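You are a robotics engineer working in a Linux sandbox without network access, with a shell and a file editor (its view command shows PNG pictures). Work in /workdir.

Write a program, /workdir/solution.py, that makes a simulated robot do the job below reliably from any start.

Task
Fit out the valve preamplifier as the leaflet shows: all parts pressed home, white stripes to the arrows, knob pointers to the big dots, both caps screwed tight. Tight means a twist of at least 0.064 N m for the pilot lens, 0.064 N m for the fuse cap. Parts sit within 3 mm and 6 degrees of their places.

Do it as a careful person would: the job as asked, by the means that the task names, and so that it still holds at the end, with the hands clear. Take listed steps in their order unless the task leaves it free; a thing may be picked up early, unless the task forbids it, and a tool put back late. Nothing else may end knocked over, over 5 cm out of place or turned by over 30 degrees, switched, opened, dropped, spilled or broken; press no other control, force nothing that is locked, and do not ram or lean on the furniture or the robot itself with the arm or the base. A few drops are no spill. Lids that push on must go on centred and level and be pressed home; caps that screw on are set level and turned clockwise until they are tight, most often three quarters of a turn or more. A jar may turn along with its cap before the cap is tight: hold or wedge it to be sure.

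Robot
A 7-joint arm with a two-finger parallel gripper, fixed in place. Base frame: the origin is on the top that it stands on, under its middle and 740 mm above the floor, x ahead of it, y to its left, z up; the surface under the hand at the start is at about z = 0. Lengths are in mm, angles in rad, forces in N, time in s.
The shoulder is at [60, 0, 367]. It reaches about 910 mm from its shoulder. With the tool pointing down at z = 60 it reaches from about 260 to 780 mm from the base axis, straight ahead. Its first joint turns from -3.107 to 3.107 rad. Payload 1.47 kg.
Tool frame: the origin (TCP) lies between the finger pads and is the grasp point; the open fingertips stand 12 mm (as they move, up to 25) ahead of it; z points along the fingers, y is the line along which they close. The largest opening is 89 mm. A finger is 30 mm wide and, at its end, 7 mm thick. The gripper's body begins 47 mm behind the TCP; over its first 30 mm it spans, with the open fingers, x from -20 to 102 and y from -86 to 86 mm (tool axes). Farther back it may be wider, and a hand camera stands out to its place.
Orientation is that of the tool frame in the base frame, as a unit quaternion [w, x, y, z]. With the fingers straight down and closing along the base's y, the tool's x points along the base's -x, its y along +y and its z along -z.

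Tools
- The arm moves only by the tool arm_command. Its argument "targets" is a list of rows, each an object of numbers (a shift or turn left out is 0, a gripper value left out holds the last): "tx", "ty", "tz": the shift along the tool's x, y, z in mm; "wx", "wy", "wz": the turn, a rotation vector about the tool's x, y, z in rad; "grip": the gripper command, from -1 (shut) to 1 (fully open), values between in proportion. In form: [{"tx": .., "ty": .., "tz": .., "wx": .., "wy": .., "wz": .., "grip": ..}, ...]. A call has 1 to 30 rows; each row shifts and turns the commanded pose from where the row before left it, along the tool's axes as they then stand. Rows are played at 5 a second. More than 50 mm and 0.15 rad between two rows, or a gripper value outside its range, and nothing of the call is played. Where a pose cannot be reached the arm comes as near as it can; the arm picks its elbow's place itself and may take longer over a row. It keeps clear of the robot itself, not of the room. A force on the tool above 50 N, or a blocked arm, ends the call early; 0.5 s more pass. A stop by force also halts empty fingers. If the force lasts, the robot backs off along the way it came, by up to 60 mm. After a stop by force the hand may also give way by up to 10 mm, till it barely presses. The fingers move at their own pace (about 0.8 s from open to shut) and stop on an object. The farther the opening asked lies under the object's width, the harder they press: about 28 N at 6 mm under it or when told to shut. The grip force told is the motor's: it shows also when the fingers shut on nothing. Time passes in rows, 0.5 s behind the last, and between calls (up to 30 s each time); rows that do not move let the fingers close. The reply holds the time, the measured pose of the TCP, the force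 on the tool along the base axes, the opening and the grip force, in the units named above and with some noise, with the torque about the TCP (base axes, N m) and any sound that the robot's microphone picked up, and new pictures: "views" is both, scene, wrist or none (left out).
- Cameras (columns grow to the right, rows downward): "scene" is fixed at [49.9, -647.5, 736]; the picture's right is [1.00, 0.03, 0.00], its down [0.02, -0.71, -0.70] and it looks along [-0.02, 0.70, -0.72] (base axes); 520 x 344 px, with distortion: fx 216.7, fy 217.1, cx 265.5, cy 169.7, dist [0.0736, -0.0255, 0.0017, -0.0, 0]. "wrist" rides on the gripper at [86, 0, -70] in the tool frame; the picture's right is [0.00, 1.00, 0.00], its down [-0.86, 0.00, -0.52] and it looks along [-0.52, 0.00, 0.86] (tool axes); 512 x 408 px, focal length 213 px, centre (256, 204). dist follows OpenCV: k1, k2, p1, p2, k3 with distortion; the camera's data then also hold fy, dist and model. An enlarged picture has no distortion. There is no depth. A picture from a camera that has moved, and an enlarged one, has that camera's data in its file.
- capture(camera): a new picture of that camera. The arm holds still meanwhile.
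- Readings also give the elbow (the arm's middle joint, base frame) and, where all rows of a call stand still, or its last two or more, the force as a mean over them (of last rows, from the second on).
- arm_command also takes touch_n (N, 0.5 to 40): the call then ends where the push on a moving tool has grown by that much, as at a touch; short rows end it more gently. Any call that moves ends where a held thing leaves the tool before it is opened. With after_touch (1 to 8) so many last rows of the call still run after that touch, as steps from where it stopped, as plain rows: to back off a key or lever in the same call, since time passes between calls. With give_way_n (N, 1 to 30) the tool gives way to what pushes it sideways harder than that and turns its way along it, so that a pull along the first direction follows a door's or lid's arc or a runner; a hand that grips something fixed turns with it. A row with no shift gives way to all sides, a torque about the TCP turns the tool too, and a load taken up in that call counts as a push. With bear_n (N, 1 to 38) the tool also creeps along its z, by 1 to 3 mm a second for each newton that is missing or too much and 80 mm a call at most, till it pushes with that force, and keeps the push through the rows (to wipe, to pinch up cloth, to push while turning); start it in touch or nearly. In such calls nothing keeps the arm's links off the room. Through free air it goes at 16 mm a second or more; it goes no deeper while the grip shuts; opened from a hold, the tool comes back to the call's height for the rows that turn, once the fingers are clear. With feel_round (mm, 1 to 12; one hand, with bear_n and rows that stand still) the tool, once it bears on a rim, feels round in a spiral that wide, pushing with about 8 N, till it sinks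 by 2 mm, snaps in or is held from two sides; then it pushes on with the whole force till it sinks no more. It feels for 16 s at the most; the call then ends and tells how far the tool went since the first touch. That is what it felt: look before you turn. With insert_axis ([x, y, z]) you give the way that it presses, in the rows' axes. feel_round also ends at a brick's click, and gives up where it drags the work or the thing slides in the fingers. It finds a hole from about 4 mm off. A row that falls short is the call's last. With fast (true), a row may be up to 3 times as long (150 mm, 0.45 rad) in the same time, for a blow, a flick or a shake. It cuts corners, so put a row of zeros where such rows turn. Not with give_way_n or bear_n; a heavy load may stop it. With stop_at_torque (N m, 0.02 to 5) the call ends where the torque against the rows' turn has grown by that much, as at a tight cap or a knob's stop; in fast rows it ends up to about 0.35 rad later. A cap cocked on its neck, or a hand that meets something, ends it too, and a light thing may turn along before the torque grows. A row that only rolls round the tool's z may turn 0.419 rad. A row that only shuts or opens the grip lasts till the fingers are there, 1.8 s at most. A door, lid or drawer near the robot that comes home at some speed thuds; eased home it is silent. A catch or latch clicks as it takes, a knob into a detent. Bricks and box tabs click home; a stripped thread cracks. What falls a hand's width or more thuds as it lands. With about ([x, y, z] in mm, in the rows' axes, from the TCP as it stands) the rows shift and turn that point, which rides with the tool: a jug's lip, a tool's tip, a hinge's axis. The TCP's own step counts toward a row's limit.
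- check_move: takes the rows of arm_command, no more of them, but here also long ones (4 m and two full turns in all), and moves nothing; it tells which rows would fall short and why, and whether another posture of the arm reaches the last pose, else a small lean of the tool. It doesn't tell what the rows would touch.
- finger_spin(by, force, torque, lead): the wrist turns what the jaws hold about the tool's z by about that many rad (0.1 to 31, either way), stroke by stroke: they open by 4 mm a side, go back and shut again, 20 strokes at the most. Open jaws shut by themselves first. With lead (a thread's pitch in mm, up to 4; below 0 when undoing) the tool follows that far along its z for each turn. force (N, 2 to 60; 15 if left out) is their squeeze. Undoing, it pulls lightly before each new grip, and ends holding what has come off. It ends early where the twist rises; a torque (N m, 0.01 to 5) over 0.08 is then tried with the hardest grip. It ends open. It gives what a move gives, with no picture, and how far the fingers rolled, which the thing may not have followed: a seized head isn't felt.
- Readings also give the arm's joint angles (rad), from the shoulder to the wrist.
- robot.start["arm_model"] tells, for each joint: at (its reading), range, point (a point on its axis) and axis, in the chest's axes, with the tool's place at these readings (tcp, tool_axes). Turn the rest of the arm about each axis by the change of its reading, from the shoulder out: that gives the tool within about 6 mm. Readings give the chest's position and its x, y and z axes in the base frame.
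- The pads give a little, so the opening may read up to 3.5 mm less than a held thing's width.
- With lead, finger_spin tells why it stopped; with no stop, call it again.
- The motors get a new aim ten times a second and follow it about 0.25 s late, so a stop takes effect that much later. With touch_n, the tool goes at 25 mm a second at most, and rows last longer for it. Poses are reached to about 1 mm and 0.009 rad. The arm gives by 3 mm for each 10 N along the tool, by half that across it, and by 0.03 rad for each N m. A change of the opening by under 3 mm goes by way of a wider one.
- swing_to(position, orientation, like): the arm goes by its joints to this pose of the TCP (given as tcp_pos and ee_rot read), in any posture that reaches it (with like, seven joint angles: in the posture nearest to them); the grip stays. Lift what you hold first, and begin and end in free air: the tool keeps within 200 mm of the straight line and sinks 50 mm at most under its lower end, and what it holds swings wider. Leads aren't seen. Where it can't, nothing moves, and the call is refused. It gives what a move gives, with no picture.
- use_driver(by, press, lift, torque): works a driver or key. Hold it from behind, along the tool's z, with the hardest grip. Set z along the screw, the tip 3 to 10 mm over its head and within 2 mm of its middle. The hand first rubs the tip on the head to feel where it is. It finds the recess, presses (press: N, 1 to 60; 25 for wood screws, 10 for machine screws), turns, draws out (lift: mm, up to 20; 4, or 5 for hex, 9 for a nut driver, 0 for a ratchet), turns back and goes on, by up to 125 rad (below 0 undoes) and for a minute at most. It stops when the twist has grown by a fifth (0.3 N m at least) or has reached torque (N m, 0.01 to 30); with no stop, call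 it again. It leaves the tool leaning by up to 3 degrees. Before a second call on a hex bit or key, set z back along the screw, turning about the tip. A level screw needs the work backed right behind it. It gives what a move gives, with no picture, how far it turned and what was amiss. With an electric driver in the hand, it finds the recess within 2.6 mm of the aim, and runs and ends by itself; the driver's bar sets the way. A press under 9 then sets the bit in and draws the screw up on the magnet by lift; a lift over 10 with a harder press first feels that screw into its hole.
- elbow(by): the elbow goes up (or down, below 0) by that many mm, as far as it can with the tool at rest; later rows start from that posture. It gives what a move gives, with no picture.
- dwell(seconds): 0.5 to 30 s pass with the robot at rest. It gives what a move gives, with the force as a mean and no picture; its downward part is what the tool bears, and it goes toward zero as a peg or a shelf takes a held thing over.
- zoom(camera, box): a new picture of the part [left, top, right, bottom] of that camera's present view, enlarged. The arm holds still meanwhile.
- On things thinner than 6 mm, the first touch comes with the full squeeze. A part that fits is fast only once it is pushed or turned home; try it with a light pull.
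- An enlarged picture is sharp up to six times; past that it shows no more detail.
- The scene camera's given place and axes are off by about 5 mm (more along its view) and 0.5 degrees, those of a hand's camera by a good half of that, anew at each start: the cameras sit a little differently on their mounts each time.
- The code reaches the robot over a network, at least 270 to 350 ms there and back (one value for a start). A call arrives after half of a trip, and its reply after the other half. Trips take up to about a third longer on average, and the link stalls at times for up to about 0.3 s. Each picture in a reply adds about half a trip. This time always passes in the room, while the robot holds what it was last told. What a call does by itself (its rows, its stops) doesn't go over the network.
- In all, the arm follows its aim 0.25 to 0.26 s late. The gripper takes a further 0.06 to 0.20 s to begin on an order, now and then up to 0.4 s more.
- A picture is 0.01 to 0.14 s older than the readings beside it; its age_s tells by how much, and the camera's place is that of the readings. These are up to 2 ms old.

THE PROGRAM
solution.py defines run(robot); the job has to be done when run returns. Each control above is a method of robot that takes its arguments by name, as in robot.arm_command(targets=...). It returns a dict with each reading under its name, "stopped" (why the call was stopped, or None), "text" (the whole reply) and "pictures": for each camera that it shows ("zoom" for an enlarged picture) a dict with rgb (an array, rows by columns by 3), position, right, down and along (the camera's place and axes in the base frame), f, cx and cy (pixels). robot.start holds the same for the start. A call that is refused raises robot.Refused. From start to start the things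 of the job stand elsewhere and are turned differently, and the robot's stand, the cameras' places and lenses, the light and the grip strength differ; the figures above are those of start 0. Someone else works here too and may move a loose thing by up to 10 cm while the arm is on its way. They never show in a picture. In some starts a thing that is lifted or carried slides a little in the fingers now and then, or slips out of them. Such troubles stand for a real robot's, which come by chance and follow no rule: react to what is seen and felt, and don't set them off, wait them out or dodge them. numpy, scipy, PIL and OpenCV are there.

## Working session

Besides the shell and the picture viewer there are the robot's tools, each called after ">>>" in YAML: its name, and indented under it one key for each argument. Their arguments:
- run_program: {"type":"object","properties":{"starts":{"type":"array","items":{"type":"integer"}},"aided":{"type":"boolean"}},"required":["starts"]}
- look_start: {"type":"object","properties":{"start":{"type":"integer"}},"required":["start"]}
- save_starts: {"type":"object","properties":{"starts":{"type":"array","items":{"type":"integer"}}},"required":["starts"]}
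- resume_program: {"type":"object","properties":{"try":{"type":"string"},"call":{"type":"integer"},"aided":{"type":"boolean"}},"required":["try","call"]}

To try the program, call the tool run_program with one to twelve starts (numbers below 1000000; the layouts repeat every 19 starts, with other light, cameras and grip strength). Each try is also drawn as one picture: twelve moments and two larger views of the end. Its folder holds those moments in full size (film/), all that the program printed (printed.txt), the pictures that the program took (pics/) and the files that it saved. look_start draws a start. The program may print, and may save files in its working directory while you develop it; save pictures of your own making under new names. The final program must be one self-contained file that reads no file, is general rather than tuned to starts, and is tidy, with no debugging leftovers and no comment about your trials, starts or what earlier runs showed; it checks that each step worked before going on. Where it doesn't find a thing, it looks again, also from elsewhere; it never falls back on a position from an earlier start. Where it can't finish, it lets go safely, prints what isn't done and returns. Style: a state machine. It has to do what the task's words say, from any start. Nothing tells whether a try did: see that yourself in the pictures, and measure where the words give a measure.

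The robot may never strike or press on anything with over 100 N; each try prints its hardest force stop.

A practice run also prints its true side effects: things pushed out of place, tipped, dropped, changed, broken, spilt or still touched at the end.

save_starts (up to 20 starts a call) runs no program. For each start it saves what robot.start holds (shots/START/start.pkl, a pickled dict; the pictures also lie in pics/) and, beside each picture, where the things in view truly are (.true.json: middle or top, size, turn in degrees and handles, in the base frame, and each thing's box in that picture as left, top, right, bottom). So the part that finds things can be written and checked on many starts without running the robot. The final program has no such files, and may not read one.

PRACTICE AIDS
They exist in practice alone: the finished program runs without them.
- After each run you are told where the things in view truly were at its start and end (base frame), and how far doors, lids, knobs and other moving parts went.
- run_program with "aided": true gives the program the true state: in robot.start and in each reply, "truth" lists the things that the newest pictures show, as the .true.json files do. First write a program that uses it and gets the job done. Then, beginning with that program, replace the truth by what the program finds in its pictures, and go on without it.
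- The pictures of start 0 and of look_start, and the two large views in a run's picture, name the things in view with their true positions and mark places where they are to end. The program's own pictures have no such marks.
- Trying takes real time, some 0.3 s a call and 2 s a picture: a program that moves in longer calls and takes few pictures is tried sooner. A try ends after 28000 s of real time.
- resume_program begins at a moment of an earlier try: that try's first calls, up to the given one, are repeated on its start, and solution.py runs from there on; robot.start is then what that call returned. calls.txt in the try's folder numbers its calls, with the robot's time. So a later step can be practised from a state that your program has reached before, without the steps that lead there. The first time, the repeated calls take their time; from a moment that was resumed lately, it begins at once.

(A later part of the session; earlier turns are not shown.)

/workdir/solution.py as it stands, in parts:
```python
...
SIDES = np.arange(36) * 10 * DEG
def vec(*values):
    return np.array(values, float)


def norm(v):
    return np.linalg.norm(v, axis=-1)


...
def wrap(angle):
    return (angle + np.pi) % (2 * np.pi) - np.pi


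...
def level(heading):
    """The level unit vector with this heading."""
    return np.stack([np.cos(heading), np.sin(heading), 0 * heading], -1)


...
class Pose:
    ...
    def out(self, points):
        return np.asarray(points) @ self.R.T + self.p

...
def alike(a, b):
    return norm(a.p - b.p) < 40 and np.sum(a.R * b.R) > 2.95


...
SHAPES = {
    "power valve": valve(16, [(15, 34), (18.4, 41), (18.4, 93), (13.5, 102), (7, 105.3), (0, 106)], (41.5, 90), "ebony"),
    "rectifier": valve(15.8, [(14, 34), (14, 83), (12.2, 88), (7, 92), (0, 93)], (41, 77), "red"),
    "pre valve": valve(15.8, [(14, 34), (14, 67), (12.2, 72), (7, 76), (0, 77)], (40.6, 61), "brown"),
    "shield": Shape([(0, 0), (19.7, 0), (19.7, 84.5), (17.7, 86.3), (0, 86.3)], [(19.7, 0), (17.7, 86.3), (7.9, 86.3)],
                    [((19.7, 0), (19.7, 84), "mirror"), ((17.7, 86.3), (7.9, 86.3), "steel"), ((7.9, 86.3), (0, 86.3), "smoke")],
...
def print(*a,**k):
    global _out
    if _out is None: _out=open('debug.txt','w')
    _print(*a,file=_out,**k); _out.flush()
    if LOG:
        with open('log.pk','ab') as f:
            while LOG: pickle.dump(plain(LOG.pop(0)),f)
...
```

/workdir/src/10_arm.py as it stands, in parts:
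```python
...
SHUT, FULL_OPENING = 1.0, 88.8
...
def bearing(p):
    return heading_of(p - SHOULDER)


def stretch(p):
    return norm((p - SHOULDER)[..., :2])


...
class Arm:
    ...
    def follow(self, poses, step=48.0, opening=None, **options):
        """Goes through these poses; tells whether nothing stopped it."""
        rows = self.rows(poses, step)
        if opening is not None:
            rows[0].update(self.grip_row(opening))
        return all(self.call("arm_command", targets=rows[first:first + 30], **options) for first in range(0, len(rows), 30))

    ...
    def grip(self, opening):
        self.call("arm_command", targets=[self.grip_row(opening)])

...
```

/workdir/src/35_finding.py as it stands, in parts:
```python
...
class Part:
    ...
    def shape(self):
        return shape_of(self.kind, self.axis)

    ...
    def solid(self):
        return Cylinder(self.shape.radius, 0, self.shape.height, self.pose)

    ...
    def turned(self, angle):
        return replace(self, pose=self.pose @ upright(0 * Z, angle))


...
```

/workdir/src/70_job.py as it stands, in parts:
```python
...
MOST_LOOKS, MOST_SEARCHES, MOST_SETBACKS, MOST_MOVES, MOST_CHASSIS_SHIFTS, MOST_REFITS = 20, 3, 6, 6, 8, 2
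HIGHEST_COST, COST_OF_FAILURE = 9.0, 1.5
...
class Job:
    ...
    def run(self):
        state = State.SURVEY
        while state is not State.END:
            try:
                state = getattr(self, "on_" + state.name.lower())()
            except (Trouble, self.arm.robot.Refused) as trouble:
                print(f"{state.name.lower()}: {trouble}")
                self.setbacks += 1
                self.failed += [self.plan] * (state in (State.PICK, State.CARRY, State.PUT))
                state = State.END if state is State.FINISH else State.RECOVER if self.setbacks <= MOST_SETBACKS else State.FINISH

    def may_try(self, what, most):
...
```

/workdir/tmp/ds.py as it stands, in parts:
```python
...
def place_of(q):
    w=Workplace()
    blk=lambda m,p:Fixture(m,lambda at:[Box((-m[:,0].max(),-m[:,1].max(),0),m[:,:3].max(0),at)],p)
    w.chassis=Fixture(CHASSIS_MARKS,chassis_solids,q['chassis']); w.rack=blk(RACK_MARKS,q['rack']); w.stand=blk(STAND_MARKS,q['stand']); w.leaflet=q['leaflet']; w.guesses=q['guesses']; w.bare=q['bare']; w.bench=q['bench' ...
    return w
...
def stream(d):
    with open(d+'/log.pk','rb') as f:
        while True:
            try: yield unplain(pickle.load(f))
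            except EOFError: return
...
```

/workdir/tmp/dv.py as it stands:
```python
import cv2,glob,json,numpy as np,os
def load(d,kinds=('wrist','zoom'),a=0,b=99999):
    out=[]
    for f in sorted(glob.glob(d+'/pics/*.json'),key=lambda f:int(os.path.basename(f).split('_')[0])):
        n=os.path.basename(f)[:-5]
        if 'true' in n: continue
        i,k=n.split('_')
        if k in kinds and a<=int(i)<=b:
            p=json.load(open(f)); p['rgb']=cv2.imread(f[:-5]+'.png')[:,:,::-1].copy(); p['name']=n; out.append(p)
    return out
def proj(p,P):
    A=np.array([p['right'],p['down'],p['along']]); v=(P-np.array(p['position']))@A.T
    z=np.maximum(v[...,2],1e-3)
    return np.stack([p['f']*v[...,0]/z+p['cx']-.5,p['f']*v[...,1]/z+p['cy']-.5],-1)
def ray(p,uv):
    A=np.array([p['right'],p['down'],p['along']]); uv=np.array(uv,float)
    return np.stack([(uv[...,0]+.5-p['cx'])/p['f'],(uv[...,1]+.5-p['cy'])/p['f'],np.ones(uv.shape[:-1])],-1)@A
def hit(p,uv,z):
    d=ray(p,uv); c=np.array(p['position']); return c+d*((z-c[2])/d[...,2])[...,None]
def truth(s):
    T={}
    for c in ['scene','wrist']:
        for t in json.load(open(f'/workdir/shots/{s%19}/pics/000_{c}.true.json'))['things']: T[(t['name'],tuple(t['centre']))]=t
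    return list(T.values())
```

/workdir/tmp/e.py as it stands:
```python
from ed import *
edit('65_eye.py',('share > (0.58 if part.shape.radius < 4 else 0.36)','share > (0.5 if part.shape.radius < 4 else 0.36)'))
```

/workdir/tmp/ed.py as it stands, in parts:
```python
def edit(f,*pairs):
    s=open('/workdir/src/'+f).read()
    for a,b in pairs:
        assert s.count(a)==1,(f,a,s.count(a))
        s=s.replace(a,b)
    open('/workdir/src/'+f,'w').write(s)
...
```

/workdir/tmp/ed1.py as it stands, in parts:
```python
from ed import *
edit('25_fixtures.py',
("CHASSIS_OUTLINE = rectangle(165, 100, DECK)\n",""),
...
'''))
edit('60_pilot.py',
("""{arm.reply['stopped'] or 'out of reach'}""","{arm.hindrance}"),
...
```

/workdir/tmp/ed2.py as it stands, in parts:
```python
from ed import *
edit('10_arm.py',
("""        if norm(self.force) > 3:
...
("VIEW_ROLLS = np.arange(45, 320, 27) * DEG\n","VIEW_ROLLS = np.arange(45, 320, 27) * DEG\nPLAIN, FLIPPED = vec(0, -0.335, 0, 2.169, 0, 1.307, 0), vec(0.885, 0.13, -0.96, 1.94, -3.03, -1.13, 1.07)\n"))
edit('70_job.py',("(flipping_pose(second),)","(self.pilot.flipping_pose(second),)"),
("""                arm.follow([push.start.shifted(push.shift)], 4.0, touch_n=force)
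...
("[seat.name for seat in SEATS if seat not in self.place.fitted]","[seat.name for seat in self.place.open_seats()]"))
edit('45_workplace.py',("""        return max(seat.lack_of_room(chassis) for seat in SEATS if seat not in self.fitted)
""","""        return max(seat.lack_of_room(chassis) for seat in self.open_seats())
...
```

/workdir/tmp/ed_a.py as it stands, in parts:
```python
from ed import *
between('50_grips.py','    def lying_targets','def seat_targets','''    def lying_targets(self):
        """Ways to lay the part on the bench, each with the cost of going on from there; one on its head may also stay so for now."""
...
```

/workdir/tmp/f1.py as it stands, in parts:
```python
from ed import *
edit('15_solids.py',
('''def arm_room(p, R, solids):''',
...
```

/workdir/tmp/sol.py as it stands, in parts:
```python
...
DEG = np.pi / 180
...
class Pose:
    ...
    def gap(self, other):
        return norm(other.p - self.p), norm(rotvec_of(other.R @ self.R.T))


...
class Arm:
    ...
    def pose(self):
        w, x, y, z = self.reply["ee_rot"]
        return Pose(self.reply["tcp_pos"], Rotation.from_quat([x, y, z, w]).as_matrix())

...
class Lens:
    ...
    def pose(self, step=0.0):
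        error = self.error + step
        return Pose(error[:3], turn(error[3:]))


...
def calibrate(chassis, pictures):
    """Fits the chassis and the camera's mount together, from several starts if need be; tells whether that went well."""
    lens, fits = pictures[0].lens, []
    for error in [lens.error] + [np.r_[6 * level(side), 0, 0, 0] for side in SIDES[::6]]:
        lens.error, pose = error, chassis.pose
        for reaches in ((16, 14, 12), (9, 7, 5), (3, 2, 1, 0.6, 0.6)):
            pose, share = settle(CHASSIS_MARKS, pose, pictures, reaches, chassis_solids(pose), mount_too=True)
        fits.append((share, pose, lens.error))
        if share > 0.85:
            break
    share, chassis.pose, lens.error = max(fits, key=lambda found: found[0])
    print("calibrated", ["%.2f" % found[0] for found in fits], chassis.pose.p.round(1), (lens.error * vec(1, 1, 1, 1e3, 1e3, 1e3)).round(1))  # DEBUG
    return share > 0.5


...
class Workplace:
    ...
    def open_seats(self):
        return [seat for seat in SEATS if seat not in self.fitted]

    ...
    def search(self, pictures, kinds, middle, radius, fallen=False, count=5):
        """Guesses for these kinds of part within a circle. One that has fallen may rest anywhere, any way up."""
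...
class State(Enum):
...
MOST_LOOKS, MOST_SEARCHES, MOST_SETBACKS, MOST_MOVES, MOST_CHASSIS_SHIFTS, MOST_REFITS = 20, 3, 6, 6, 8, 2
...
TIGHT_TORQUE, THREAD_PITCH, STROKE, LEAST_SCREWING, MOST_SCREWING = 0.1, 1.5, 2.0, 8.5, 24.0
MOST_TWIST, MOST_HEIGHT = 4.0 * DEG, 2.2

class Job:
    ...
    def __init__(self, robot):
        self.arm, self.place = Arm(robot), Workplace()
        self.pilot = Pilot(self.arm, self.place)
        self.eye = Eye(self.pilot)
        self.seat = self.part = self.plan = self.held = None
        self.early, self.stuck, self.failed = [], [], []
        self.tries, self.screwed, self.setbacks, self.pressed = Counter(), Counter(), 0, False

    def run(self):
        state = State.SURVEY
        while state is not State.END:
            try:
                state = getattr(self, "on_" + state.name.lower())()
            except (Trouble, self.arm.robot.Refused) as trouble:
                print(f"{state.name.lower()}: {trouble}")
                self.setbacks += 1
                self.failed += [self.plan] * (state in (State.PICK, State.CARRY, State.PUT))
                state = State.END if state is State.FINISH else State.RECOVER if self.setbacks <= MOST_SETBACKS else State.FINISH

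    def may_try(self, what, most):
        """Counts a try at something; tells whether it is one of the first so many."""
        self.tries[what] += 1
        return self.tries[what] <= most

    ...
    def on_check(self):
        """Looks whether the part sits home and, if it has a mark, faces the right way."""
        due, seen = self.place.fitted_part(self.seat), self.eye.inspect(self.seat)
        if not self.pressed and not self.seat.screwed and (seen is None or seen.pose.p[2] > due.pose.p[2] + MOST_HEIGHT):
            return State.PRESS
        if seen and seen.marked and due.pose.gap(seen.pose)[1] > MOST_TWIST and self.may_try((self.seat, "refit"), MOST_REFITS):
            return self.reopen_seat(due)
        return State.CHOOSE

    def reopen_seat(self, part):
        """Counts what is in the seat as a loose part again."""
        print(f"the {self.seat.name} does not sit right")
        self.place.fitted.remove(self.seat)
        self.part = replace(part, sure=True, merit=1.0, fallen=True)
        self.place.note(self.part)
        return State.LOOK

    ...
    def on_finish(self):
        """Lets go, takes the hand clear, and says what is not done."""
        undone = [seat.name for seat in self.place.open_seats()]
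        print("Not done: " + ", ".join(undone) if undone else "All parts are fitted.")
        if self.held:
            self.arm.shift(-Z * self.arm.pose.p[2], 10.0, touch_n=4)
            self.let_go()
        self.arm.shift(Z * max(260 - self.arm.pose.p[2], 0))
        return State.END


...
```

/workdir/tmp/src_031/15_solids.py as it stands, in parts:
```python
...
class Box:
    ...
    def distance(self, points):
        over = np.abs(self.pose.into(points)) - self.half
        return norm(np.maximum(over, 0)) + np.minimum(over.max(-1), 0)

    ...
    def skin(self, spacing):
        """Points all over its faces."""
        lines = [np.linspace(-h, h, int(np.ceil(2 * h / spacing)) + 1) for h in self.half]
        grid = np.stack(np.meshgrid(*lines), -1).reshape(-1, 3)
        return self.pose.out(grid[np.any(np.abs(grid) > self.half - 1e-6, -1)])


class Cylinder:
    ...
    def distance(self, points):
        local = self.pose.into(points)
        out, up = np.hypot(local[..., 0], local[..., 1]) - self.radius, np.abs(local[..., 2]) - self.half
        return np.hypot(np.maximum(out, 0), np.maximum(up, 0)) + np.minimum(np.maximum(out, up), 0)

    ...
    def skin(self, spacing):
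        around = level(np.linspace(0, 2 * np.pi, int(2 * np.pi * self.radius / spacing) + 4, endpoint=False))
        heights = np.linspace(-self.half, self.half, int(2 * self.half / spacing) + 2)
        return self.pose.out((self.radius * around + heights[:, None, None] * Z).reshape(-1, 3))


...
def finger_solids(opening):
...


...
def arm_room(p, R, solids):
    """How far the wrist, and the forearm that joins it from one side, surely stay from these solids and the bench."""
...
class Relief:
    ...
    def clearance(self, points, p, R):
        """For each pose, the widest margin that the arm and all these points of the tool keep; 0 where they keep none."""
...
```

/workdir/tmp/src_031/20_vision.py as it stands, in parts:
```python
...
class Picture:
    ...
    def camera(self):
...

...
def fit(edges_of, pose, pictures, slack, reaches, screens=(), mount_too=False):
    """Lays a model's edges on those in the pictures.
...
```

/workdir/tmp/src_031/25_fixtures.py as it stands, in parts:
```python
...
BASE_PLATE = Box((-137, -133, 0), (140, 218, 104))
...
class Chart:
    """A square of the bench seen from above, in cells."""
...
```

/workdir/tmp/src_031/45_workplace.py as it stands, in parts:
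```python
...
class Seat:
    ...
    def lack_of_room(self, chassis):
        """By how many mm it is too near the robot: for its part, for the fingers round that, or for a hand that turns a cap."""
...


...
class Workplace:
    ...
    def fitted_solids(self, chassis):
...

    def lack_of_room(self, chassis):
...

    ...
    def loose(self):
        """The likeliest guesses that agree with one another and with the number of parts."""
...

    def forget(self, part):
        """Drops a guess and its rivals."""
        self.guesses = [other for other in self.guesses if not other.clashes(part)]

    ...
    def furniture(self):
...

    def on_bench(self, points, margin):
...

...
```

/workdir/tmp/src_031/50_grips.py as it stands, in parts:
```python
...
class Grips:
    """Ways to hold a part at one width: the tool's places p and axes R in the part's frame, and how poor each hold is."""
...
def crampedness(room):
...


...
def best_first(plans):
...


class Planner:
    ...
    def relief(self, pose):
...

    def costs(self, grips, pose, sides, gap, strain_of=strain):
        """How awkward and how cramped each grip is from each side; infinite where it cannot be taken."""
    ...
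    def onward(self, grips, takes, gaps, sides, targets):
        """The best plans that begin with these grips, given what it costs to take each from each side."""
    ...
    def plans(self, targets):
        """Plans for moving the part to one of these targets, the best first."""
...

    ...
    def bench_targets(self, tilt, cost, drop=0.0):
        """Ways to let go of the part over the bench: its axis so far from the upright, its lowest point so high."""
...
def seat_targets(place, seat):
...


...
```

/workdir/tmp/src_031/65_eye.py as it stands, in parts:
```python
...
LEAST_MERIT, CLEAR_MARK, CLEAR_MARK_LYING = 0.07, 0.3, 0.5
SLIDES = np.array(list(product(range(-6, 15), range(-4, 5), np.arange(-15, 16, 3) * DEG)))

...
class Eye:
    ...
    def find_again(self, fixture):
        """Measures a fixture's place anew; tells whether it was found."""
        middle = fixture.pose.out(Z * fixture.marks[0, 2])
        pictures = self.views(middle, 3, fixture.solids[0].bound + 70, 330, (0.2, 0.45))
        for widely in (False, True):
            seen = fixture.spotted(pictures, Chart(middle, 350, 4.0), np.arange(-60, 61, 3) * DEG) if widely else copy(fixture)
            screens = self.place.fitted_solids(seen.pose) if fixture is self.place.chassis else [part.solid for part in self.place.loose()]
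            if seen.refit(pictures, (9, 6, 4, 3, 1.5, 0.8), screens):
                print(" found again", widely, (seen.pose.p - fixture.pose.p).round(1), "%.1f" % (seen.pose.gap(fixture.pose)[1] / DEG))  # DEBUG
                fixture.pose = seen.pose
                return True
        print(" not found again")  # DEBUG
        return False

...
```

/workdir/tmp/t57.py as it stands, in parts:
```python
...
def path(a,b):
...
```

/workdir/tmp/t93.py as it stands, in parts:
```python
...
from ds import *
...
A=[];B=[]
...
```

```bash
cd /workdir/tmp; python3 - <<'E'
from ed import *
edit('25_fixtures.py',('from several starts if need be','from several first guesses if need be'))
edit('70_job.py',
('except (Trouble, self.arm.robot.Refused) as trouble:','except (Trouble, self.arm.robot.Refused, ValueError, LookupError) as trouble:'),
('self.early, self.stuck, self.failed = [], [], []','self.early, self.stuck, self.failed, self.askew = [], [], [], []'),
('''        if seen and seen.marked and due.pose.gap(seen.pose)[1] > MOST_TWIST and self.may_try((self.seat, "refit"), MOST_REFITS):
            return self.reopen_seat(due)
        return State.CHOOSE
''','''        twist = due.pose.gap(seen.pose)[1] if seen and seen.marked else 0.0
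        if twist > GOOD_TWIST and self.may_try((self.seat, "refit"), MOST_REFITS):
            return self.reopen_seat(due)
        if twist > MOST_TWIST:
            self.askew.append(self.seat)
        return State.CHOOSE
'''),
('MOST_TWIST, MOST_HEIGHT = 4.0 * DEG, 2.2','GOOD_TWIST, MOST_TWIST, MOST_HEIGHT = 4 * DEG, 6 * DEG, 2.2'),
('for seat in self.place.open_seats()]\n        print("Not','for seat in self.askew + self.place.open_seats()]\n        print("Not'))
E
cd ..; cat > tmp/final.sh <<'E'
cd /workdir; sh tmp/build.sh; grep -v "# DEBUG" tmp/sol.py > solution.py
E
sh tmp/final.sh; python3 tmp/lint.py solution.py | grep -v "unused local"; grep -n "LOG\|TRUTH\|off_truth\|world_of\|print(\|open(" solution.py; wc solution.py; awk 'length>140' solution.py | wc -l; awk 'length>130' solution.py | wc -l;  awk 'length>140 {print FILENAME": "FNR": "length}' src/*.py >/dev/null; grep -n "#" solution.py | grep -v "# ---"; sed -n 1,110p src/30_parts.py
```

```text
unused globals ['TO_BIG_DOT', 'run']
unused methods []
2168:                print(f"{state.name.lower()}: {trouble}")
2482:        print(f"the {self.seat.name} does not sit right")
2521:        print("Not done: " + ", ".join(undone) if undone else "All parts are fitted.")
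  2535  15619 129117 solution.py
16
52
487:# Each paint's tint and its spread: red and blue against green, and brightness, all as logarithms.
2178:    # Finding the next part and a way to move it
2257:    # Making room
2309:    # Moving a part
2450:    # Making sure
2488:    # When something has gone wrong


# --------------------------------------------------------------------- parts

class Shape:
    """A body of revolution round z, with its foot at z = 0.

    outline lists (radius, height) from foot to top, creases the sharp rings, paints the stretches of
    surface (from, to, paint). waists are where the fingers may hold it (radius, from, to); mark is the
    course of its white line (from, to, width); core is what blocks the view where the outline is glass.
    A thin one can be taken lying only if the fingers sink to the ground, by so many mm more than they otherwise may.
    """

    def __init__(self, outline, creases, paints, waists, mark=None, core=None):
        self.outline = np.array(outline, float)
        self.creases, self.paints, self.waists, self.mark = creases, paints, waists, mark
        self.radius, self.height = self.outline.max(0)
        self.has_pins, self.sink = outline[0][1] > 0, 1.8 * (self.radius < 6)
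        radii, heights = np.array(core or outline, float).T
        self.core = heights + 1e-4 * np.arange(len(heights)), radii
        self.stencils = {}

    def skin(self):
        """Points all over it."""
        outline = np.r_[[(0, 0), (9.7, 1), (9.7, 13.5)], self.outline[1:]] if self.has_pins else self.outline
        rings = np.concatenate([np.linspace(a, b, int(norm(b - a) / 4) + 2) for a, b in zip(outline, outline[1:])])
        return (rings[:, :1, None] * level(np.arange(12) * np.pi / 6) + rings[:, 1:, None] * Z).reshape(-1, 3)

    def visible(self, points, eye):
        path = points[:, None] + np.geomspace(0.7, 110, 24)[:, None] * unit(eye - points)[:, None]
        return np.all(norm(path[..., :2]) > np.interp(path[..., 2], *self.core, left=0, right=0) - 0.35, 1)

    def edges(self, eye, spacing=1.6):
        """Points and tangents of the edges that show from this place."""
        off, side = norm(eye[:2]) + 1e-6, heading_of(eye)
        starts, ends = self.outline[:-1], self.outline[1:]
        normals = unit(ends - starts)[:, ::-1] * vec(1, -1)
        found = []

        def facing(normal, radius, height, angles):
            return normal[0] * (off * np.cos(angles) - radius) + normal[1] * (eye[2] - height) > 0

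        def ring(radius, height, keep=None):
            angles = np.linspace(-np.pi, np.pi, int(2 * np.pi * radius / spacing) + 4, endpoint=False)
            angles = side + (angles if keep is None else angles[keep(angles)])
            found.append(np.c_[radius * level(angles) + height * Z, level(angles + np.pi / 2)])

        for (radius, height), end, normal in zip(starts, ends, normals):
            cosine = (radius * normal[0] - normal[1] * (eye[2] - height)) / (normal[0] * off + 1e-9)
            if abs(cosine) < 1:
                count = int(norm(end - (radius, height)) / spacing * off / norm(eye - height * Z)) + 1
                line = (radius, height) + np.outer((np.arange(count) + 0.5) / count, end - (radius, height))
                for way in level(side + np.arccos(cosine) * vec(-1, 1)):
                    tangent = -normal[1] * way + normal[0] * Z
                    found.append(np.c_[np.outer(line[:, 0], way) + np.outer(line[:, 1], Z), np.tile(tangent, (count, 1))])
        for (radius, height), below, above in zip(starts[1:], normals, normals[1:]):
            if (radius, height) not in self.creases:
                ring(radius, height, lambda a: facing(below, radius, height, a) != facing(above, radius, height, a))
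        for radius, height in self.creases:
            ring(radius, height)
        found = np.concatenate(found)
        found = found[self.visible(found[:, :3], eye)]
        return found[:, :3], found[:, 3:]

    def patches(self, eye, count):
        """For each paint, points on it that face this place; none where it does not show."""
        shares, angles = (np.arange(160) * 0.618) % 1, np.linspace(0, 2 * np.pi, 160)
        found = []
        for start, end, _ in self.paints:
            way = np.subtract(end, start)
            radius, height = (start + np.outer(0.15 + 0.7 * shares, way)).T
            points = radius[:, None] * level(angles) + height[:, None] * Z
            normals = unit(way[1] * level(angles) - way[0] * Z)
            points = points[(np.sum(normals * unit(eye - points), 1) > 0.3) & self.visible(points, eye)]
            found.append(points[np.linspace(0, len(points) - 1, count).astype(int)] if len(points) > 12 else None)
        return found

    def halo(self, eye, count):
        """Points that show a little outside its outline."""
        rings = np.concatenate([circle(0, 0, height, radius + 0.1)[:, :3] for radius, height in self.outline])
        frame = Pose(Z * self.height / 2, axes_from(eye - Z * self.height / 2, Z))
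        local, distance = frame.into(rings), norm(eye - frame.p)
        flat = local * (distance / (distance - local[:, 2:])) * vec(1, 1, 0)
        ways = level(np.linspace(0, 2 * np.pi, count, endpoint=False))
        return frame.out(flat[np.argmax(ways @ flat.T, 1)] + 5 * ways)

    def stencil(self, slant, distance, count):
        """Edges, halo and paints in fixed numbers, as seen from this angle to the axis; and which paints show."""
        key = slant, distance, count
        if key not in self.stencils:
            eye = self.height / 2 * Z + distance * vec(np.sin(slant), 0, np.cos(slant))
            points, tangents = self.edges(eye)
            some = np.linspace(0, len(points) - 1, count).astype(int)
            patches = self.patches(eye, count // 6)
            shown = [k for k, patch in enumerate(patches) if patch is not None]
            points = np.concatenate([points[some] + 0.3 * tangents[some], points[some], self.halo(eye, count // 6)]
                                    + [patches[k] for k in shown])
            self.stencils[key] = np.c_[points, np.ones(len(points))].T.astype(np.float32), shown
        return self.stencils[key]


def valve(base, glass, micas, colour):
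    foot, top = [(0, 13.5), (base, 13.5), (base, 34)], glass[-1][1]
    straight = [height for radius, height in glass if radius == max(glass)[0]]
    return Shape(foot + glass, foot[1:] + [(11.3, height) for height in micas],
                 [((base, 13.5), (base, 34), colour), ((11, micas[0]), (11, micas[1]), "smoke"), ((11.3, top - 8), (2, top - 2), "smoke")],
                 [(max(glass)[0], *straight), (base, 13.5, 34)], ((base, 15), (base, 32.5), 4.2), foot + [(11, 34), (11, top - 8), (0, top - 2)])


def transformer(colour):
```

```bash
cd /workdir; cat > tmp/wrap.py <<'E'
"""Wraps long lines of solution.py inside brackets; checks that the syntax tree stays the same."""
import ast, io, re, sys, textwrap, tokenize
W=125
def once(src, skip):
    lines=src.split('\n')
    n=next((i for i,l in enumerate(lines) if len(l)>W and l not in skip),None)
    if n is None: return None
    line=lines[n]; ind=len(line)-len(line.lstrip())
    if line.lstrip().startswith('"""') and line.endswith('"""'):
        lines[n:n+1]=textwrap.wrap(line.strip(),max(len(line)*2//3,100),initial_indent=' '*ind,subsequent_indent=' '*ind)
        return '\n'.join(lines)
    stack=[]; cands=[]; prev=None
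    for t in tokenize.generate_tokens(io.StringIO(src).readline):
        if t.start[0]==n+1 and stack and prev.end[0]==n+1:
            kind={'for':0,'if':0.4,'and':0.6,'or':0.5,'else':0.7,'+':0.9}.get(t.string) if prev.string!=',' else 0.3
            if prev.string==',' and stack[-1][1]: kind=None
            col=t.start[1]; new=stack[-1][0]+1
            if kind is not None and col<=W and new<col-12 and new+len(line)-col<=W:
                cands.append((len(stack)+kind+(len(line)-col<22)*1.2+(col<45)*.6-col/1000,col,new))
        if t.type==tokenize.OP and t.string in '([{': stack.append([t.start[1],False])
        elif t.type==tokenize.OP and t.string in ')]}': stack.pop()
        elif stack and t.string in('for','lambda'): stack[-1][1]=True
        elif stack and t.string in('in',':'): stack[-1][1]=False
        if t.type not in(tokenize.NL,tokenize.COMMENT): prev=t
        if t.start[0]>n+1: break
    if not cands: skip.add(line); print('LEFT',len(line),line.strip()); return src
    _,col,new=min(cands)
    lines[n:n+1]=[line[:col].rstrip(),' '*new+line[col:]]
    if '-v' in sys.argv: print(*lines[n:n+2],sep='\n')
    return '\n'.join(lines)
src=first=open('solution.py').read(); skip=set()
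while (s:=once(src,skip)) is not None: src=s
flat=lambda s: re.sub(r'(\\n| )+',' ',ast.dump(ast.parse(s)))
assert flat(src)==flat(first)
open('solution.py','w').write(src)
E
sh tmp/final.sh; python3 tmp/wrap.py -v
```

```text
        return self.reply["stopped"] or next((words for words in ("out of reach", "leant on something")
                                              if words in self.reply["text"]), None)
    points, meets = np.concatenate([solid.skin(16)
                                    for solid in finger_solids(FULL_OPENING)[:6]]), BASE_PLATE.distance(p) < 70
    spine = np.stack([wrist - back * forearm + out * aside
                      for back, out in ((0, 0), (0, 60), (70, 50), (140, 25), (210, 0))])
        for skin in sorted((solid.skin(999 if isinstance(solid, Box) else 8) for solid in solids),
                           key=lambda skin: skin[:, 2].max()):
        column, row = (np.clip((along - corner) / self.cell, 0, self.count - 1).astype(np.int32)
                       for along, corner in zip((x, y), self.corner))
        found[free] = np.minimum(found[free], np.r_[0, self.margins][np.searchsorted(self.margins,
                                                                                     arm_room(p[free], R[free], self.tall))])
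LEFT 127 copied.f, copied.middle, copied.size = self.f * share, (self.middle + 0.5) * share - 0.5, vec(*copied.rgb.shape[1::-1])
                channels = [(layer.real, -np.cos(angles)),
                            (layer.imag, -np.sin(angles))] if np.iscomplexobj(layer) else [(layer, 1)]
                 [((base, 13.5), (base, 34), colour), ((11, micas[0]), (11, micas[1]), "smoke"),
                  ((11.3, top - 8), (2, top - 2), "smoke")],
                 [(max(glass)[0], *straight), (base, 13.5, 34)], ((base, 15), (base, 32.5), 4.2),
                 foot + [(11, 34), (11, top - 8), (0, top - 2)])
                    [((19.7, 0), (19.7, 84), "mirror"), ((17.7, 86.3), (7.9, 86.3), "steel"),
                     ((7.9, 86.3), (0, 86.3), "smoke")],
                  [((12.6, 0), (12.6, 17), "mirror"), ((12.2, 18), (12.2, 24), "red"),
                   ((11, 27.8), (3, 32.8), "red")], [(12.4, 2, 24)]),
    return np.array([(127 * layer[:, 0]).astype(np.int8)
                     for layer in layers + [np.maximum(1 - strange, likeness(tints, "wood"))]])
        depths = first_entry(picture.camera.p,
                             np.stack([columns, rows, 1 + 0 * rows], -1) @ np.linalg.inv(picture.matrix).T, screens)
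        depths = cv2.resize(np.minimum(depths + 4, 9999).astype(np.int16), picture.size.astype(int),
                            interpolation=cv2.INTER_NEAREST)
        frames = np.float32(np.stack([np.cross(across, axes[chosen]), across, axes[chosen],
                                      feet[chosen] - camera.p]) @ lens.T)
                index = np.clip(v[:, count:], 0, height - 1).astype(np.int32) * width + np.clip(u[:, count:], 0,
                                                                                                width - 1).astype(np.int32)
                agree = (self.cosine[rim] * (dv * dv - du * du) - self.sine[rim] * (2 * du * dv)) / (du * du + dv * dv
                                                                                                     + 1e-9)
    part = replace(part, pose=fit(part.shape.edges, part.pose, [picture], vec(1, 1, 1, 0.002, 0.002, 0),
                                  (1, 0.6, 0.4), screens)[0])
    fits = [fit(lambda eye: POINTER_EDGES, part.pose, [picture], vec(2, 2, 0, 0, 0, 1), (0.9, 0.5, 0.4), screens)
            for picture in pictures]
    [socket("left power valve", "power valve", 0), socket("right power valve", "power valve", 1),
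     socket("rectifier", "rectifier", 2)],
    [Seat("bulb", "bulb", LAMP, 69.0, 54.5, shorts=(0.0, 10.0)),
     Seat("fuse", "fuse", FUSE_HOLDER, 75.0, 54.0, shorts=(8.0,))],
    [Seat("pilot lens", "lens", LAMP, 82.0, 62.3, screwed=True),
     Seat("fuse cap", "fuse cap", FUSE_HOLDER, 86.0, 69.9, screwed=True)],
        return self.furniture() + self.fitted_solids(self.chassis.pose) + [part.solid for part in self.loose()
                                                                           if part not in without]
LEFT 148 for axes in [[Z]] * (kind != "fuse") + [[-Z]] * (fallen and not SHAPES[kind].sink) + [level(SIDES)] * (fallen or SHAPES[kind].has_pins):
                rests = (resting(shape, lot, np.array(axes), ground, lambda points, z: chart.at(filled(z), points))
                         for lot in lots)
            kept = raised | (filled(feet + axes * along,
                                    10 * round((rise + ways[0, 2] * (along - shape.height / 2)) / 10)) > 0.4)
                costs[k] += crampedness(R[2, 2] < -0.997
                                        and relief.clearance(hand, np.tile(target.pose.out(p - 4 * Z), (36, 1)), spun).min())
                found.append(Plan(take, put, put @ take.inverse() @ self.part.pose, grips.width, gaps[k, side],
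                                  target, costs[k, side]))
        return best_first(self.onward(Grips(width, grip.p[None], grip.R[None], nothing[0]), nothing,
                                      nothing, nothing[0], targets))
LEFT 128 points = points[self.place.on_bench(points, 90) & (np.abs(stretch(points) - 480) < 170) & (np.abs(bearing(points)) < 2)]
        holes = [hole for hole in self.place.holes(part.kind)
                 if all(solid.distance(hole + Z * 38) > 22 for solid in self.solids)]
        targets = [Target(upright(hole), 13.5, 1.2, self.place.block_for(part.kind))
                   for hole in holes[:4] if part.shape.mark or not part.stands]
        targets, seats = self.bench_targets(np.pi / 2, 0.5,
                                            self.part.shape.sink), seat_targets(self.place, seat) * (seat.facing is None)
    return [Target(home.shifted(Z * short), seat.rim - seat.home - short, 1.5 * k, place.chassis, seat, short)
            for k, short in enumerate(seat.shorts)]
    rooms = np.array([[solid.distance(start.blend(outcome, share).out(skin)).min() for solid in others]
                      for share in np.linspace(0, 1, 4)])
LEANS = np.array([0 * Z] + [0.35 * level(side) for side in np.arange(6) * np.pi / 3]
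                 + [0.7 * level(side * DEG) for side in (-130, -90, -50)])
            room = relief.clearance(points, np.r_[p, [pose.p for pose in between]],
                                    np.r_[R, [pose.R for pose in between]]).min()
            arm.follow(self.route(arm.pose, rest, self.points(), self.relief())
                       or [arm.pose.shifted(Z * (rest.p[2] - arm.pose.p[2]))])
        if not arm.follow([pose for pose, last in zip(poses, [arm.pose] + poses) if max(pose.gap(last)) > 1e-3]
                          or poses, opening=opening):
        ways = np.array([np.sin(slant) * level(side) + np.cos(slant) * Z for slant in slants
                         for side in np.arange(24) * np.pi / 12])
        return next((poses[-1] for poses in islice(routes, 3)
                     if self.arm.can_follow(self.opening or self.arm.width, poses)), None)
    return Pose(SHOULDER * vec(1, 1, 0) + radius * level(side * DEG) + 340 * Z,
                wrist_axes(side * DEG, roll * DEG, -Y * lean * DEG))
    return part.merit / {"power valve": 0.32, "rectifier": 0.4, "pre valve": 0.38, "fuse": 0.26,
                         "bulb": 0.33}.get(part.kind, 0.48)
    return share > (0.44 if part.shape.radius < 4
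                    else 0.36) and credit(part) * share > (0.2 if part.shape.has_pins else 0.25)
        kinds, clues = list(filter(self.place.missing, SHAPES)), [Clues(picture.reduced(guess.middle, 1.3), [])
                                                                  for picture in pictures]
        starts = [replace(guess, pose=guess.pose.shifted(guess.axis * slide))
                  for slide in ([0] if guess.stands else [-10, 0, 10])]
        found = self.place.search(pictures, kinds, guess.middle, 22, guess.fallen,
                                  1) + [polish(start, clues, (3, 3, 1.5, 0.75)) for start in starts]
        return replace(part, marked=bool(clearness > (0 if part.stands else CLEAR_MARK_LYING)), sure=True,
                       fallen=guess.fallen, moves=guess.moves)
        self.place.guesses += [replace(part, fallen=True)
                               for part in found if part.merit > LEAST_MERIT and not any(map(part.clashes, known))]
        if share < 0.3 or norm(alone.middle - part.middle) > 3.5 or (part.marked and clearness > 0.45
                                                                     and turned.pose.gap(alone.pose)[1] > 15 * DEG):
            seen = fixture.spotted(pictures, Chart(middle, 350, 4.0),
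                                   np.arange(-60, 61, 3) * DEG) if widely else copy(fixture)
LEFT 139 screens = self.place.fitted_solids(seen.pose) if fixture is self.place.chassis else [part.solid for part in self.place.loose()]
            slid, its_share = fit(part.shape.edges, Pose(feet[best], turns[best] @ part.pose.R), [picture],
                                  2 * slack, (2, 1, 0.6))
LEFT 129 state = State.END if state is State.FINISH else State.RECOVER if self.setbacks <= MOST_SETBACKS else State.FINISH
        self.part = next(iter([part for part in loose if part in self.early]
                              + [part for part in loose if part.kind == self.seat.kind]), None)
        choices = [(lambda: seat_targets(self.place, self.seat) * wanted, 0), (planner.standing_targets, 1.3),
                   (planner.lying_targets, 4.2)]
                    better = sorted((plan for plan in planner.plans(targets())
                                     if self.rating(plan) < bound), key=self.rating)
        return plan.cost + COST_OF_FAILURE * sum(alike(plan.take, other.take) or alike(plan.put, other.put)
                                                 for other in self.failed)
        for other in sorted((other for other in place.loose() if other not in self.stuck),
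                            key=lambda other: norm(other.middle - part.middle))[:4]:
LEFT 139 return State.SHIFT_CHASSIS if place.lack_of_room(chassis.pose) > 2 and self.may_try("shift", MOST_CHASSIS_SHIFTS) else State.CHOOSE
            arm.follow([put.shifted(-Z * (6 if snaps else 0 if target.short else 3))], 1.5,
                       touch_n=SEATING_FORCE if snaps else 3)
        self.plan = min(plans, key=lambda plan: plan.cost
                        + COST_OF_FAILURE * sum(alike(plan.put, other.put) for other in self.failed))
```

```bash
cd /workdir/tmp; python3 - <<'E'
from ed import *
edit('10_arm.py',
('''        return self.reply["stopped"] or next((words for words in ("out of reach", "leant on something") if words in self.reply["text"]), None)''',
'''        complaints = (words for words in ("out of reach", "leant on something") if words in self.reply["text"])
        return self.reply["stopped"] or next(complaints, None)'''))
edit('15_solids.py',
('''    points, meets = np.concatenate([solid.skin(16) for solid in finger_solids(FULL_OPENING)[:6]]), BASE_PLATE.distance(p) < 70''',
'''    points = np.concatenate([solid.skin(16) for solid in finger_solids(FULL_OPENING)[:6]])
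    meets = BASE_PLATE.distance(p) < 70'''),
('''        found[free] = np.minimum(found[free], np.r_[0, self.margins][np.searchsorted(self.margins, arm_room(p[free], R[free], self.tall))])''',
'''        kept_by_arm = np.searchsorted(self.margins, arm_room(p[free], R[free], self.tall))
        found[free] = np.minimum(found[free], np.r_[0, self.margins][kept_by_arm])'''))
edit('20_vision.py',
('''        copied.f, copied.middle, copied.size = self.f * share, (self.middle + 0.5) * share - 0.5, vec(*copied.rgb.shape[1::-1])''',
'''        copied.f, copied.middle = self.f * share, (self.middle + 0.5) * share - 0.5
        copied.size = vec(*copied.rgb.shape[1::-1])'''))
edit('25_fixtures.py',
('''                channels = [(layer.real, -np.cos(angles)), (layer.imag, -np.sin(angles))] if np.iscomplexobj(layer) else [(layer, 1)]
                for values, weights in channels:''',
'''                of_edges = [(layer.real, -np.cos(angles)), (layer.imag, -np.sin(angles))]
                for values, weights in of_edges if np.iscomplexobj(layer) else [(layer, 1)]:'''))
edit('35_finding.py',
('''                index = np.clip(v[:, count:], 0, height - 1).astype(np.int32) * width + np.clip(u[:, count:], 0, width - 1).astype(np.int32)''',
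'''                index = np.clip(v[:, count:], 0, height - 1).astype(np.int32) * width
                index += np.clip(u[:, count:], 0, width - 1).astype(np.int32)'''),
('''                agree = (self.cosine[rim] * (dv * dv - du * du) - self.sine[rim] * (2 * du * dv)) / (du * du + dv * dv + 1e-9)''',
'''                agree = self.cosine[rim] * (dv * dv - du * du) - self.sine[rim] * (2 * du * dv)
                agree /= du * du + dv * dv + 1e-9'''),
('''        frames = np.float32(np.stack([np.cross(across, axes[chosen]), across, axes[chosen], feet[chosen] - camera.p]) @ lens.T)''',
'''        frames = np.stack([np.cross(across, axes[chosen]), across, axes[chosen], feet[chosen] - camera.p])
        frames = np.float32(frames @ lens.T)'''),
('''    part = replace(part, pose=fit(part.shape.edges, part.pose, [picture], vec(1, 1, 1, 0.002, 0.002, 0), (1, 0.6, 0.4), screens)[0])''',
'''    slack = vec(1, 1, 1, 0.002, 0.002, 0)
    part = replace(part, pose=fit(part.shape.edges, part.pose, [picture], slack, (1, 0.6, 0.4), screens)[0])'''))
edit('45_workplace.py',
('''        return self.furniture() + self.fitted_solids(self.chassis.pose) + [part.solid for part in self.loose() if part not in without]''',
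'''        return self.furniture() + self.fitted_solids(self.chassis.pose) + self.loose_solids(without)'''),
('''    def forget(self, part):''','''    def loose_solids(self, without=()):
        return [part.solid for part in self.loose() if part not in without]

    def forget(self, part):'''),
('''            for axes in [[Z]] * (kind != "fuse") + [[-Z]] * (fallen and not SHAPES[kind].sink) + [level(SIDES)] * (fallen or SHAPES[kind].has_pins):''',
'''            stands, on_its_head, lies = kind != "fuse", fallen and not SHAPES[kind].sink, fallen or SHAPES[kind].has_pins
            for axes in [[Z]] * stands + [[-Z]] * on_its_head + [level(SIDES)] * lies:'''),
('''            kept = raised | (filled(feet + axes * along, 10 * round((rise + ways[0, 2] * (along - shape.height / 2)) / 10)) > 0.4)''',
'''            height = rise + ways[0, 2] * (along - shape.height / 2)
            kept = raised | (filled(feet + axes * along, 10 * round(height / 10)) > 0.4)'''))
edit('50_grips.py',
('''                costs[k] += crampedness(R[2, 2] < -0.997 and relief.clearance(hand, np.tile(target.pose.out(p - 4 * Z), (36, 1)), spun).min())''',
'''                lowest = np.tile(target.pose.out(p - 4 * Z), (len(spun), 1))
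                costs[k] += crampedness(R[2, 2] < -0.997 and relief.clearance(hand, lowest, spun).min())'''),
('''        return best_first(self.onward(Grips(width, grip.p[None], grip.R[None], nothing[0]), nothing, nothing, nothing[0], targets))''',
'''        grips = Grips(width, grip.p[None], grip.R[None], nothing[0])
        return best_first(self.onward(grips, nothing, nothing, nothing[0], targets))'''),
('''        points = points[self.place.on_bench(points, 90) & (np.abs(stretch(points) - 480) < 170) & (np.abs(bearing(points)) < 2)]''',
'''        in_reach = (np.abs(stretch(points) - 480) < 170) & (np.abs(bearing(points)) < 2)
        points = points[self.place.on_bench(points, 90) & in_reach]'''),
('''        targets, seats = self.bench_targets(np.pi / 2, 0.5, self.part.shape.sink), seat_targets(self.place, seat) * (seat.facing is None)''',
'''        seats = seat_targets(self.place, seat) * (seat.facing is None)
        targets = self.bench_targets(np.pi / 2, 0.5, self.part.shape.sink)'''))
edit('60_pilot.py',
('''        if not arm.follow([pose for pose, last in zip(poses, [arm.pose] + poses) if max(pose.gap(last)) > 1e-3] or poses, opening=opening):''',
'''        distinct = [pose for pose, last in zip(poses, [arm.pose] + poses) if max(pose.gap(last)) > 1e-3]
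        if not arm.follow(distinct or poses, opening=opening):'''))
edit('65_eye.py',
('''{"power valve": 0.32, "rectifier": 0.4, "pre valve": 0.38, "fuse": 0.26, "bulb": 0.33}.get''','GLASS_MERITS.get'),
('''SLIDES = ''','''GLASS_MERITS = {"power valve": 0.32, "rectifier": 0.4, "pre valve": 0.38, "fuse": 0.26, "bulb": 0.33}
SLIDES = '''),
('''    return share > (0.44 if part.shape.radius < 4 else 0.36) and credit''','''    least = 0.44 if part.shape.radius < 4 else 0.36
    return share > least and credit'''),
('''        kinds, clues = list(filter(self.place.missing, SHAPES)), [Clues''','''        kinds = list(filter(self.place.missing, SHAPES))
        clues = [Clues'''),
('''guess.fallen, 1) + [polish''','''guess.fallen, 1)
        found += [polish'''),
('''        if share < 0.3 or norm(alone.middle - part.middle) > 3.5 or (part.marked and clearness > 0.45 and turned.pose.gap(alone.pose)[1] > 15 * DEG):''',
'''        twisted = part.marked and clearness > 0.45 and turned.pose.gap(alone.pose)[1] > 15 * DEG
        if share < 0.3 or norm(alone.middle - part.middle) > 3.5 or twisted:'''),
('''        middle = fixture.pose.out(Z * fixture.marks[0, 2])
''','''        place, middle, turns = self.place, fixture.pose.out(Z * fixture.marks[0, 2]), np.arange(-60, 61, 3) * DEG
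'''),
('Chart(middle, 350, 4.0), np.arange(-60, 61, 3) * DEG)','Chart(middle, 350, 4.0), turns)'),
('self.place.fitted_solids(seen.pose) if fixture is self.place.chassis else [part.solid for part in self.place.loose()]','place.fitted_solids(seen.pose) if fixture is place.chassis else place.loose_solids()'))
edit('70_job.py',
('''                self.setbacks += 1
                self.failed += [self.plan] * (state in (State.PICK, State.CARRY, State.PUT))
                state = State.END if state is State.FINISH else State.RECOVER if self.setbacks <= MOST_SETBACKS else State.FINISH
''','''                state = self.after_setback(state)

    def after_setback(self, state):
        self.setbacks += 1
        if state in (State.PICK, State.CARRY, State.PUT):
            self.failed.append(self.plan)
        if state is State.FINISH:
            return State.END
        return State.RECOVER if self.setbacks <= MOST_SETBACKS else State.FINISH
'''),
('''        return State.SHIFT_CHASSIS if place.lack_of_room(chassis.pose) > 2 and self.may_try("shift", MOST_CHASSIS_SHIFTS) else State.CHOOSE''',
'''        if place.lack_of_room(chassis.pose) > 2 and self.may_try("shift", MOST_CHASSIS_SHIFTS):
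            return State.SHIFT_CHASSIS
        return State.CHOOSE'''),
('''        self.plan = min(plans, key=lambda plan: plan.cost + COST_OF_FAILURE * sum(alike(plan.put, other.put) for other in self.failed))''',
'''        ratings = [plan.cost + COST_OF_FAILURE * sum(alike(plan.put, other.put) for other in self.failed) for plan in plans]
        self.plan = plans[np.argmin(ratings)]'''))
E
cd ..; echo 'python3 tmp/wrap.py' >> tmp/final.sh; sh tmp/final.sh; python3 tmp/lint.py solution.py | grep -v "unused local"; python3 -c "import solution"; rm -rf __pycache__; awk 'length>125' solution.py | wc -l
```

```text
unused globals ['TO_BIG_DOT', 'run']
unused methods []
0
```

```bash
cd /workdir; export OMP_NUM_THREADS=1; python3 tmp/t93.py | tr -d "'" | grep "253 seated\|^[0-9.]* [0-9.]* [0-9]* [0-9]*$"; timeout 300 python3 tmp/t25.py q 19 2>&1 | tail -5 | cut -c1-300; cat > tmp/t94.py <<'E'
import sys; sys.path.insert(0,'tmp')
from ds import *
for r in stream('runs/031_start262'):
    if r[0]=='world': W=place_of(r[1])
    if r[0]=='hover':
        f=W.search(r[2],[r[1].kind],r[1].middle,22,True,1); b=max(f,key=lambda p:p.merit); print(r[1].kind,(b.middle-r[1].middle).round(1),'%.2f'%b.merit,end='; ')
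E
python3 tmp/t94.py
```

```text
253 seated all -5.5 old [-5.5] new [-5.5/1.00]
253 seated all 0.1 old [0.1] new [0.1/1.00]
253 seated all 0.4 old [0.4] new [0.5/1.00]
253 seated all -0.7 old [-1.0, -0.5] new [-0.9/0.88, -0.4/1.00]
1.16778811529923 0.6947971613553482 58 53
19 left power valve [796. 200.  17.] r763 ly-108 - - 3.7(sl90 c17) 22.4s
19 right power valve [855. 275.  18.] r841 ly67 - - 6.5(sl75 c6) 11.5s
19 middle pre valve [490. 318.  14.] r534 ly-59 - 5.1(sl60 c8) - 13.7s
19 right pre valve [800. 371.  14.] r828 ly-160 - - 5.9(sl135 c18) 13.3s
19 input transformer [739. 425.  18.] r801 ly-174 - - 4.3(sl120 c21) 8.1s
power valve [-0.2 -1.   0. ] 0.44; power valve [-0.2 -0.2  0.3] 0.37; power valve [-0.2  0.5  1. ] 0.45; rectifier [ 0.5 -0.2 -0. ] 0.52; pre valve [-0.2  0.5 -0. ] 0.50; pre valve [ 1.2 -0.2 -0.1] 0.46; pre valve [-0.2 -0.2 -0. ] 0.50; shield [-0.2 -0.2 -0.1] 0.57; shield [-0.2  0.5 -0.1] 0.61; shield [-0.2 -0.3 -0.2] 0.54; input transformer [-0.2  0.5 -0.2] 0.54; output transformer [-0.2 -1.  -0.2] 0.34; output transformer [-0.2 -0.2  1.3] 0.47; output transformer [-0.4 -0.   0.5] 0.37; black knob [ 0.5 -0.2 -0.1] 0.63; black knob [-0.2 -0.3 -0.1] 0.51; red knob [-0.2 -0.2 -0.2] 0.59; red knob [-0.2 -0.2 -0.1] 0.47; black knob [ 0.5  0.5 -0.3] 0.44; bulb [-0.2  0.5 -0. ] 0.31; fuse [ 0.1 -0.1 -0. ] 0.36; lens [ 0.5  0.5 -0.1] 0.51; lens [-0.3 -0.2 -0.1] 0.42; fuse cap [ 0.5  0.5 -0.1] 0.48; 
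```

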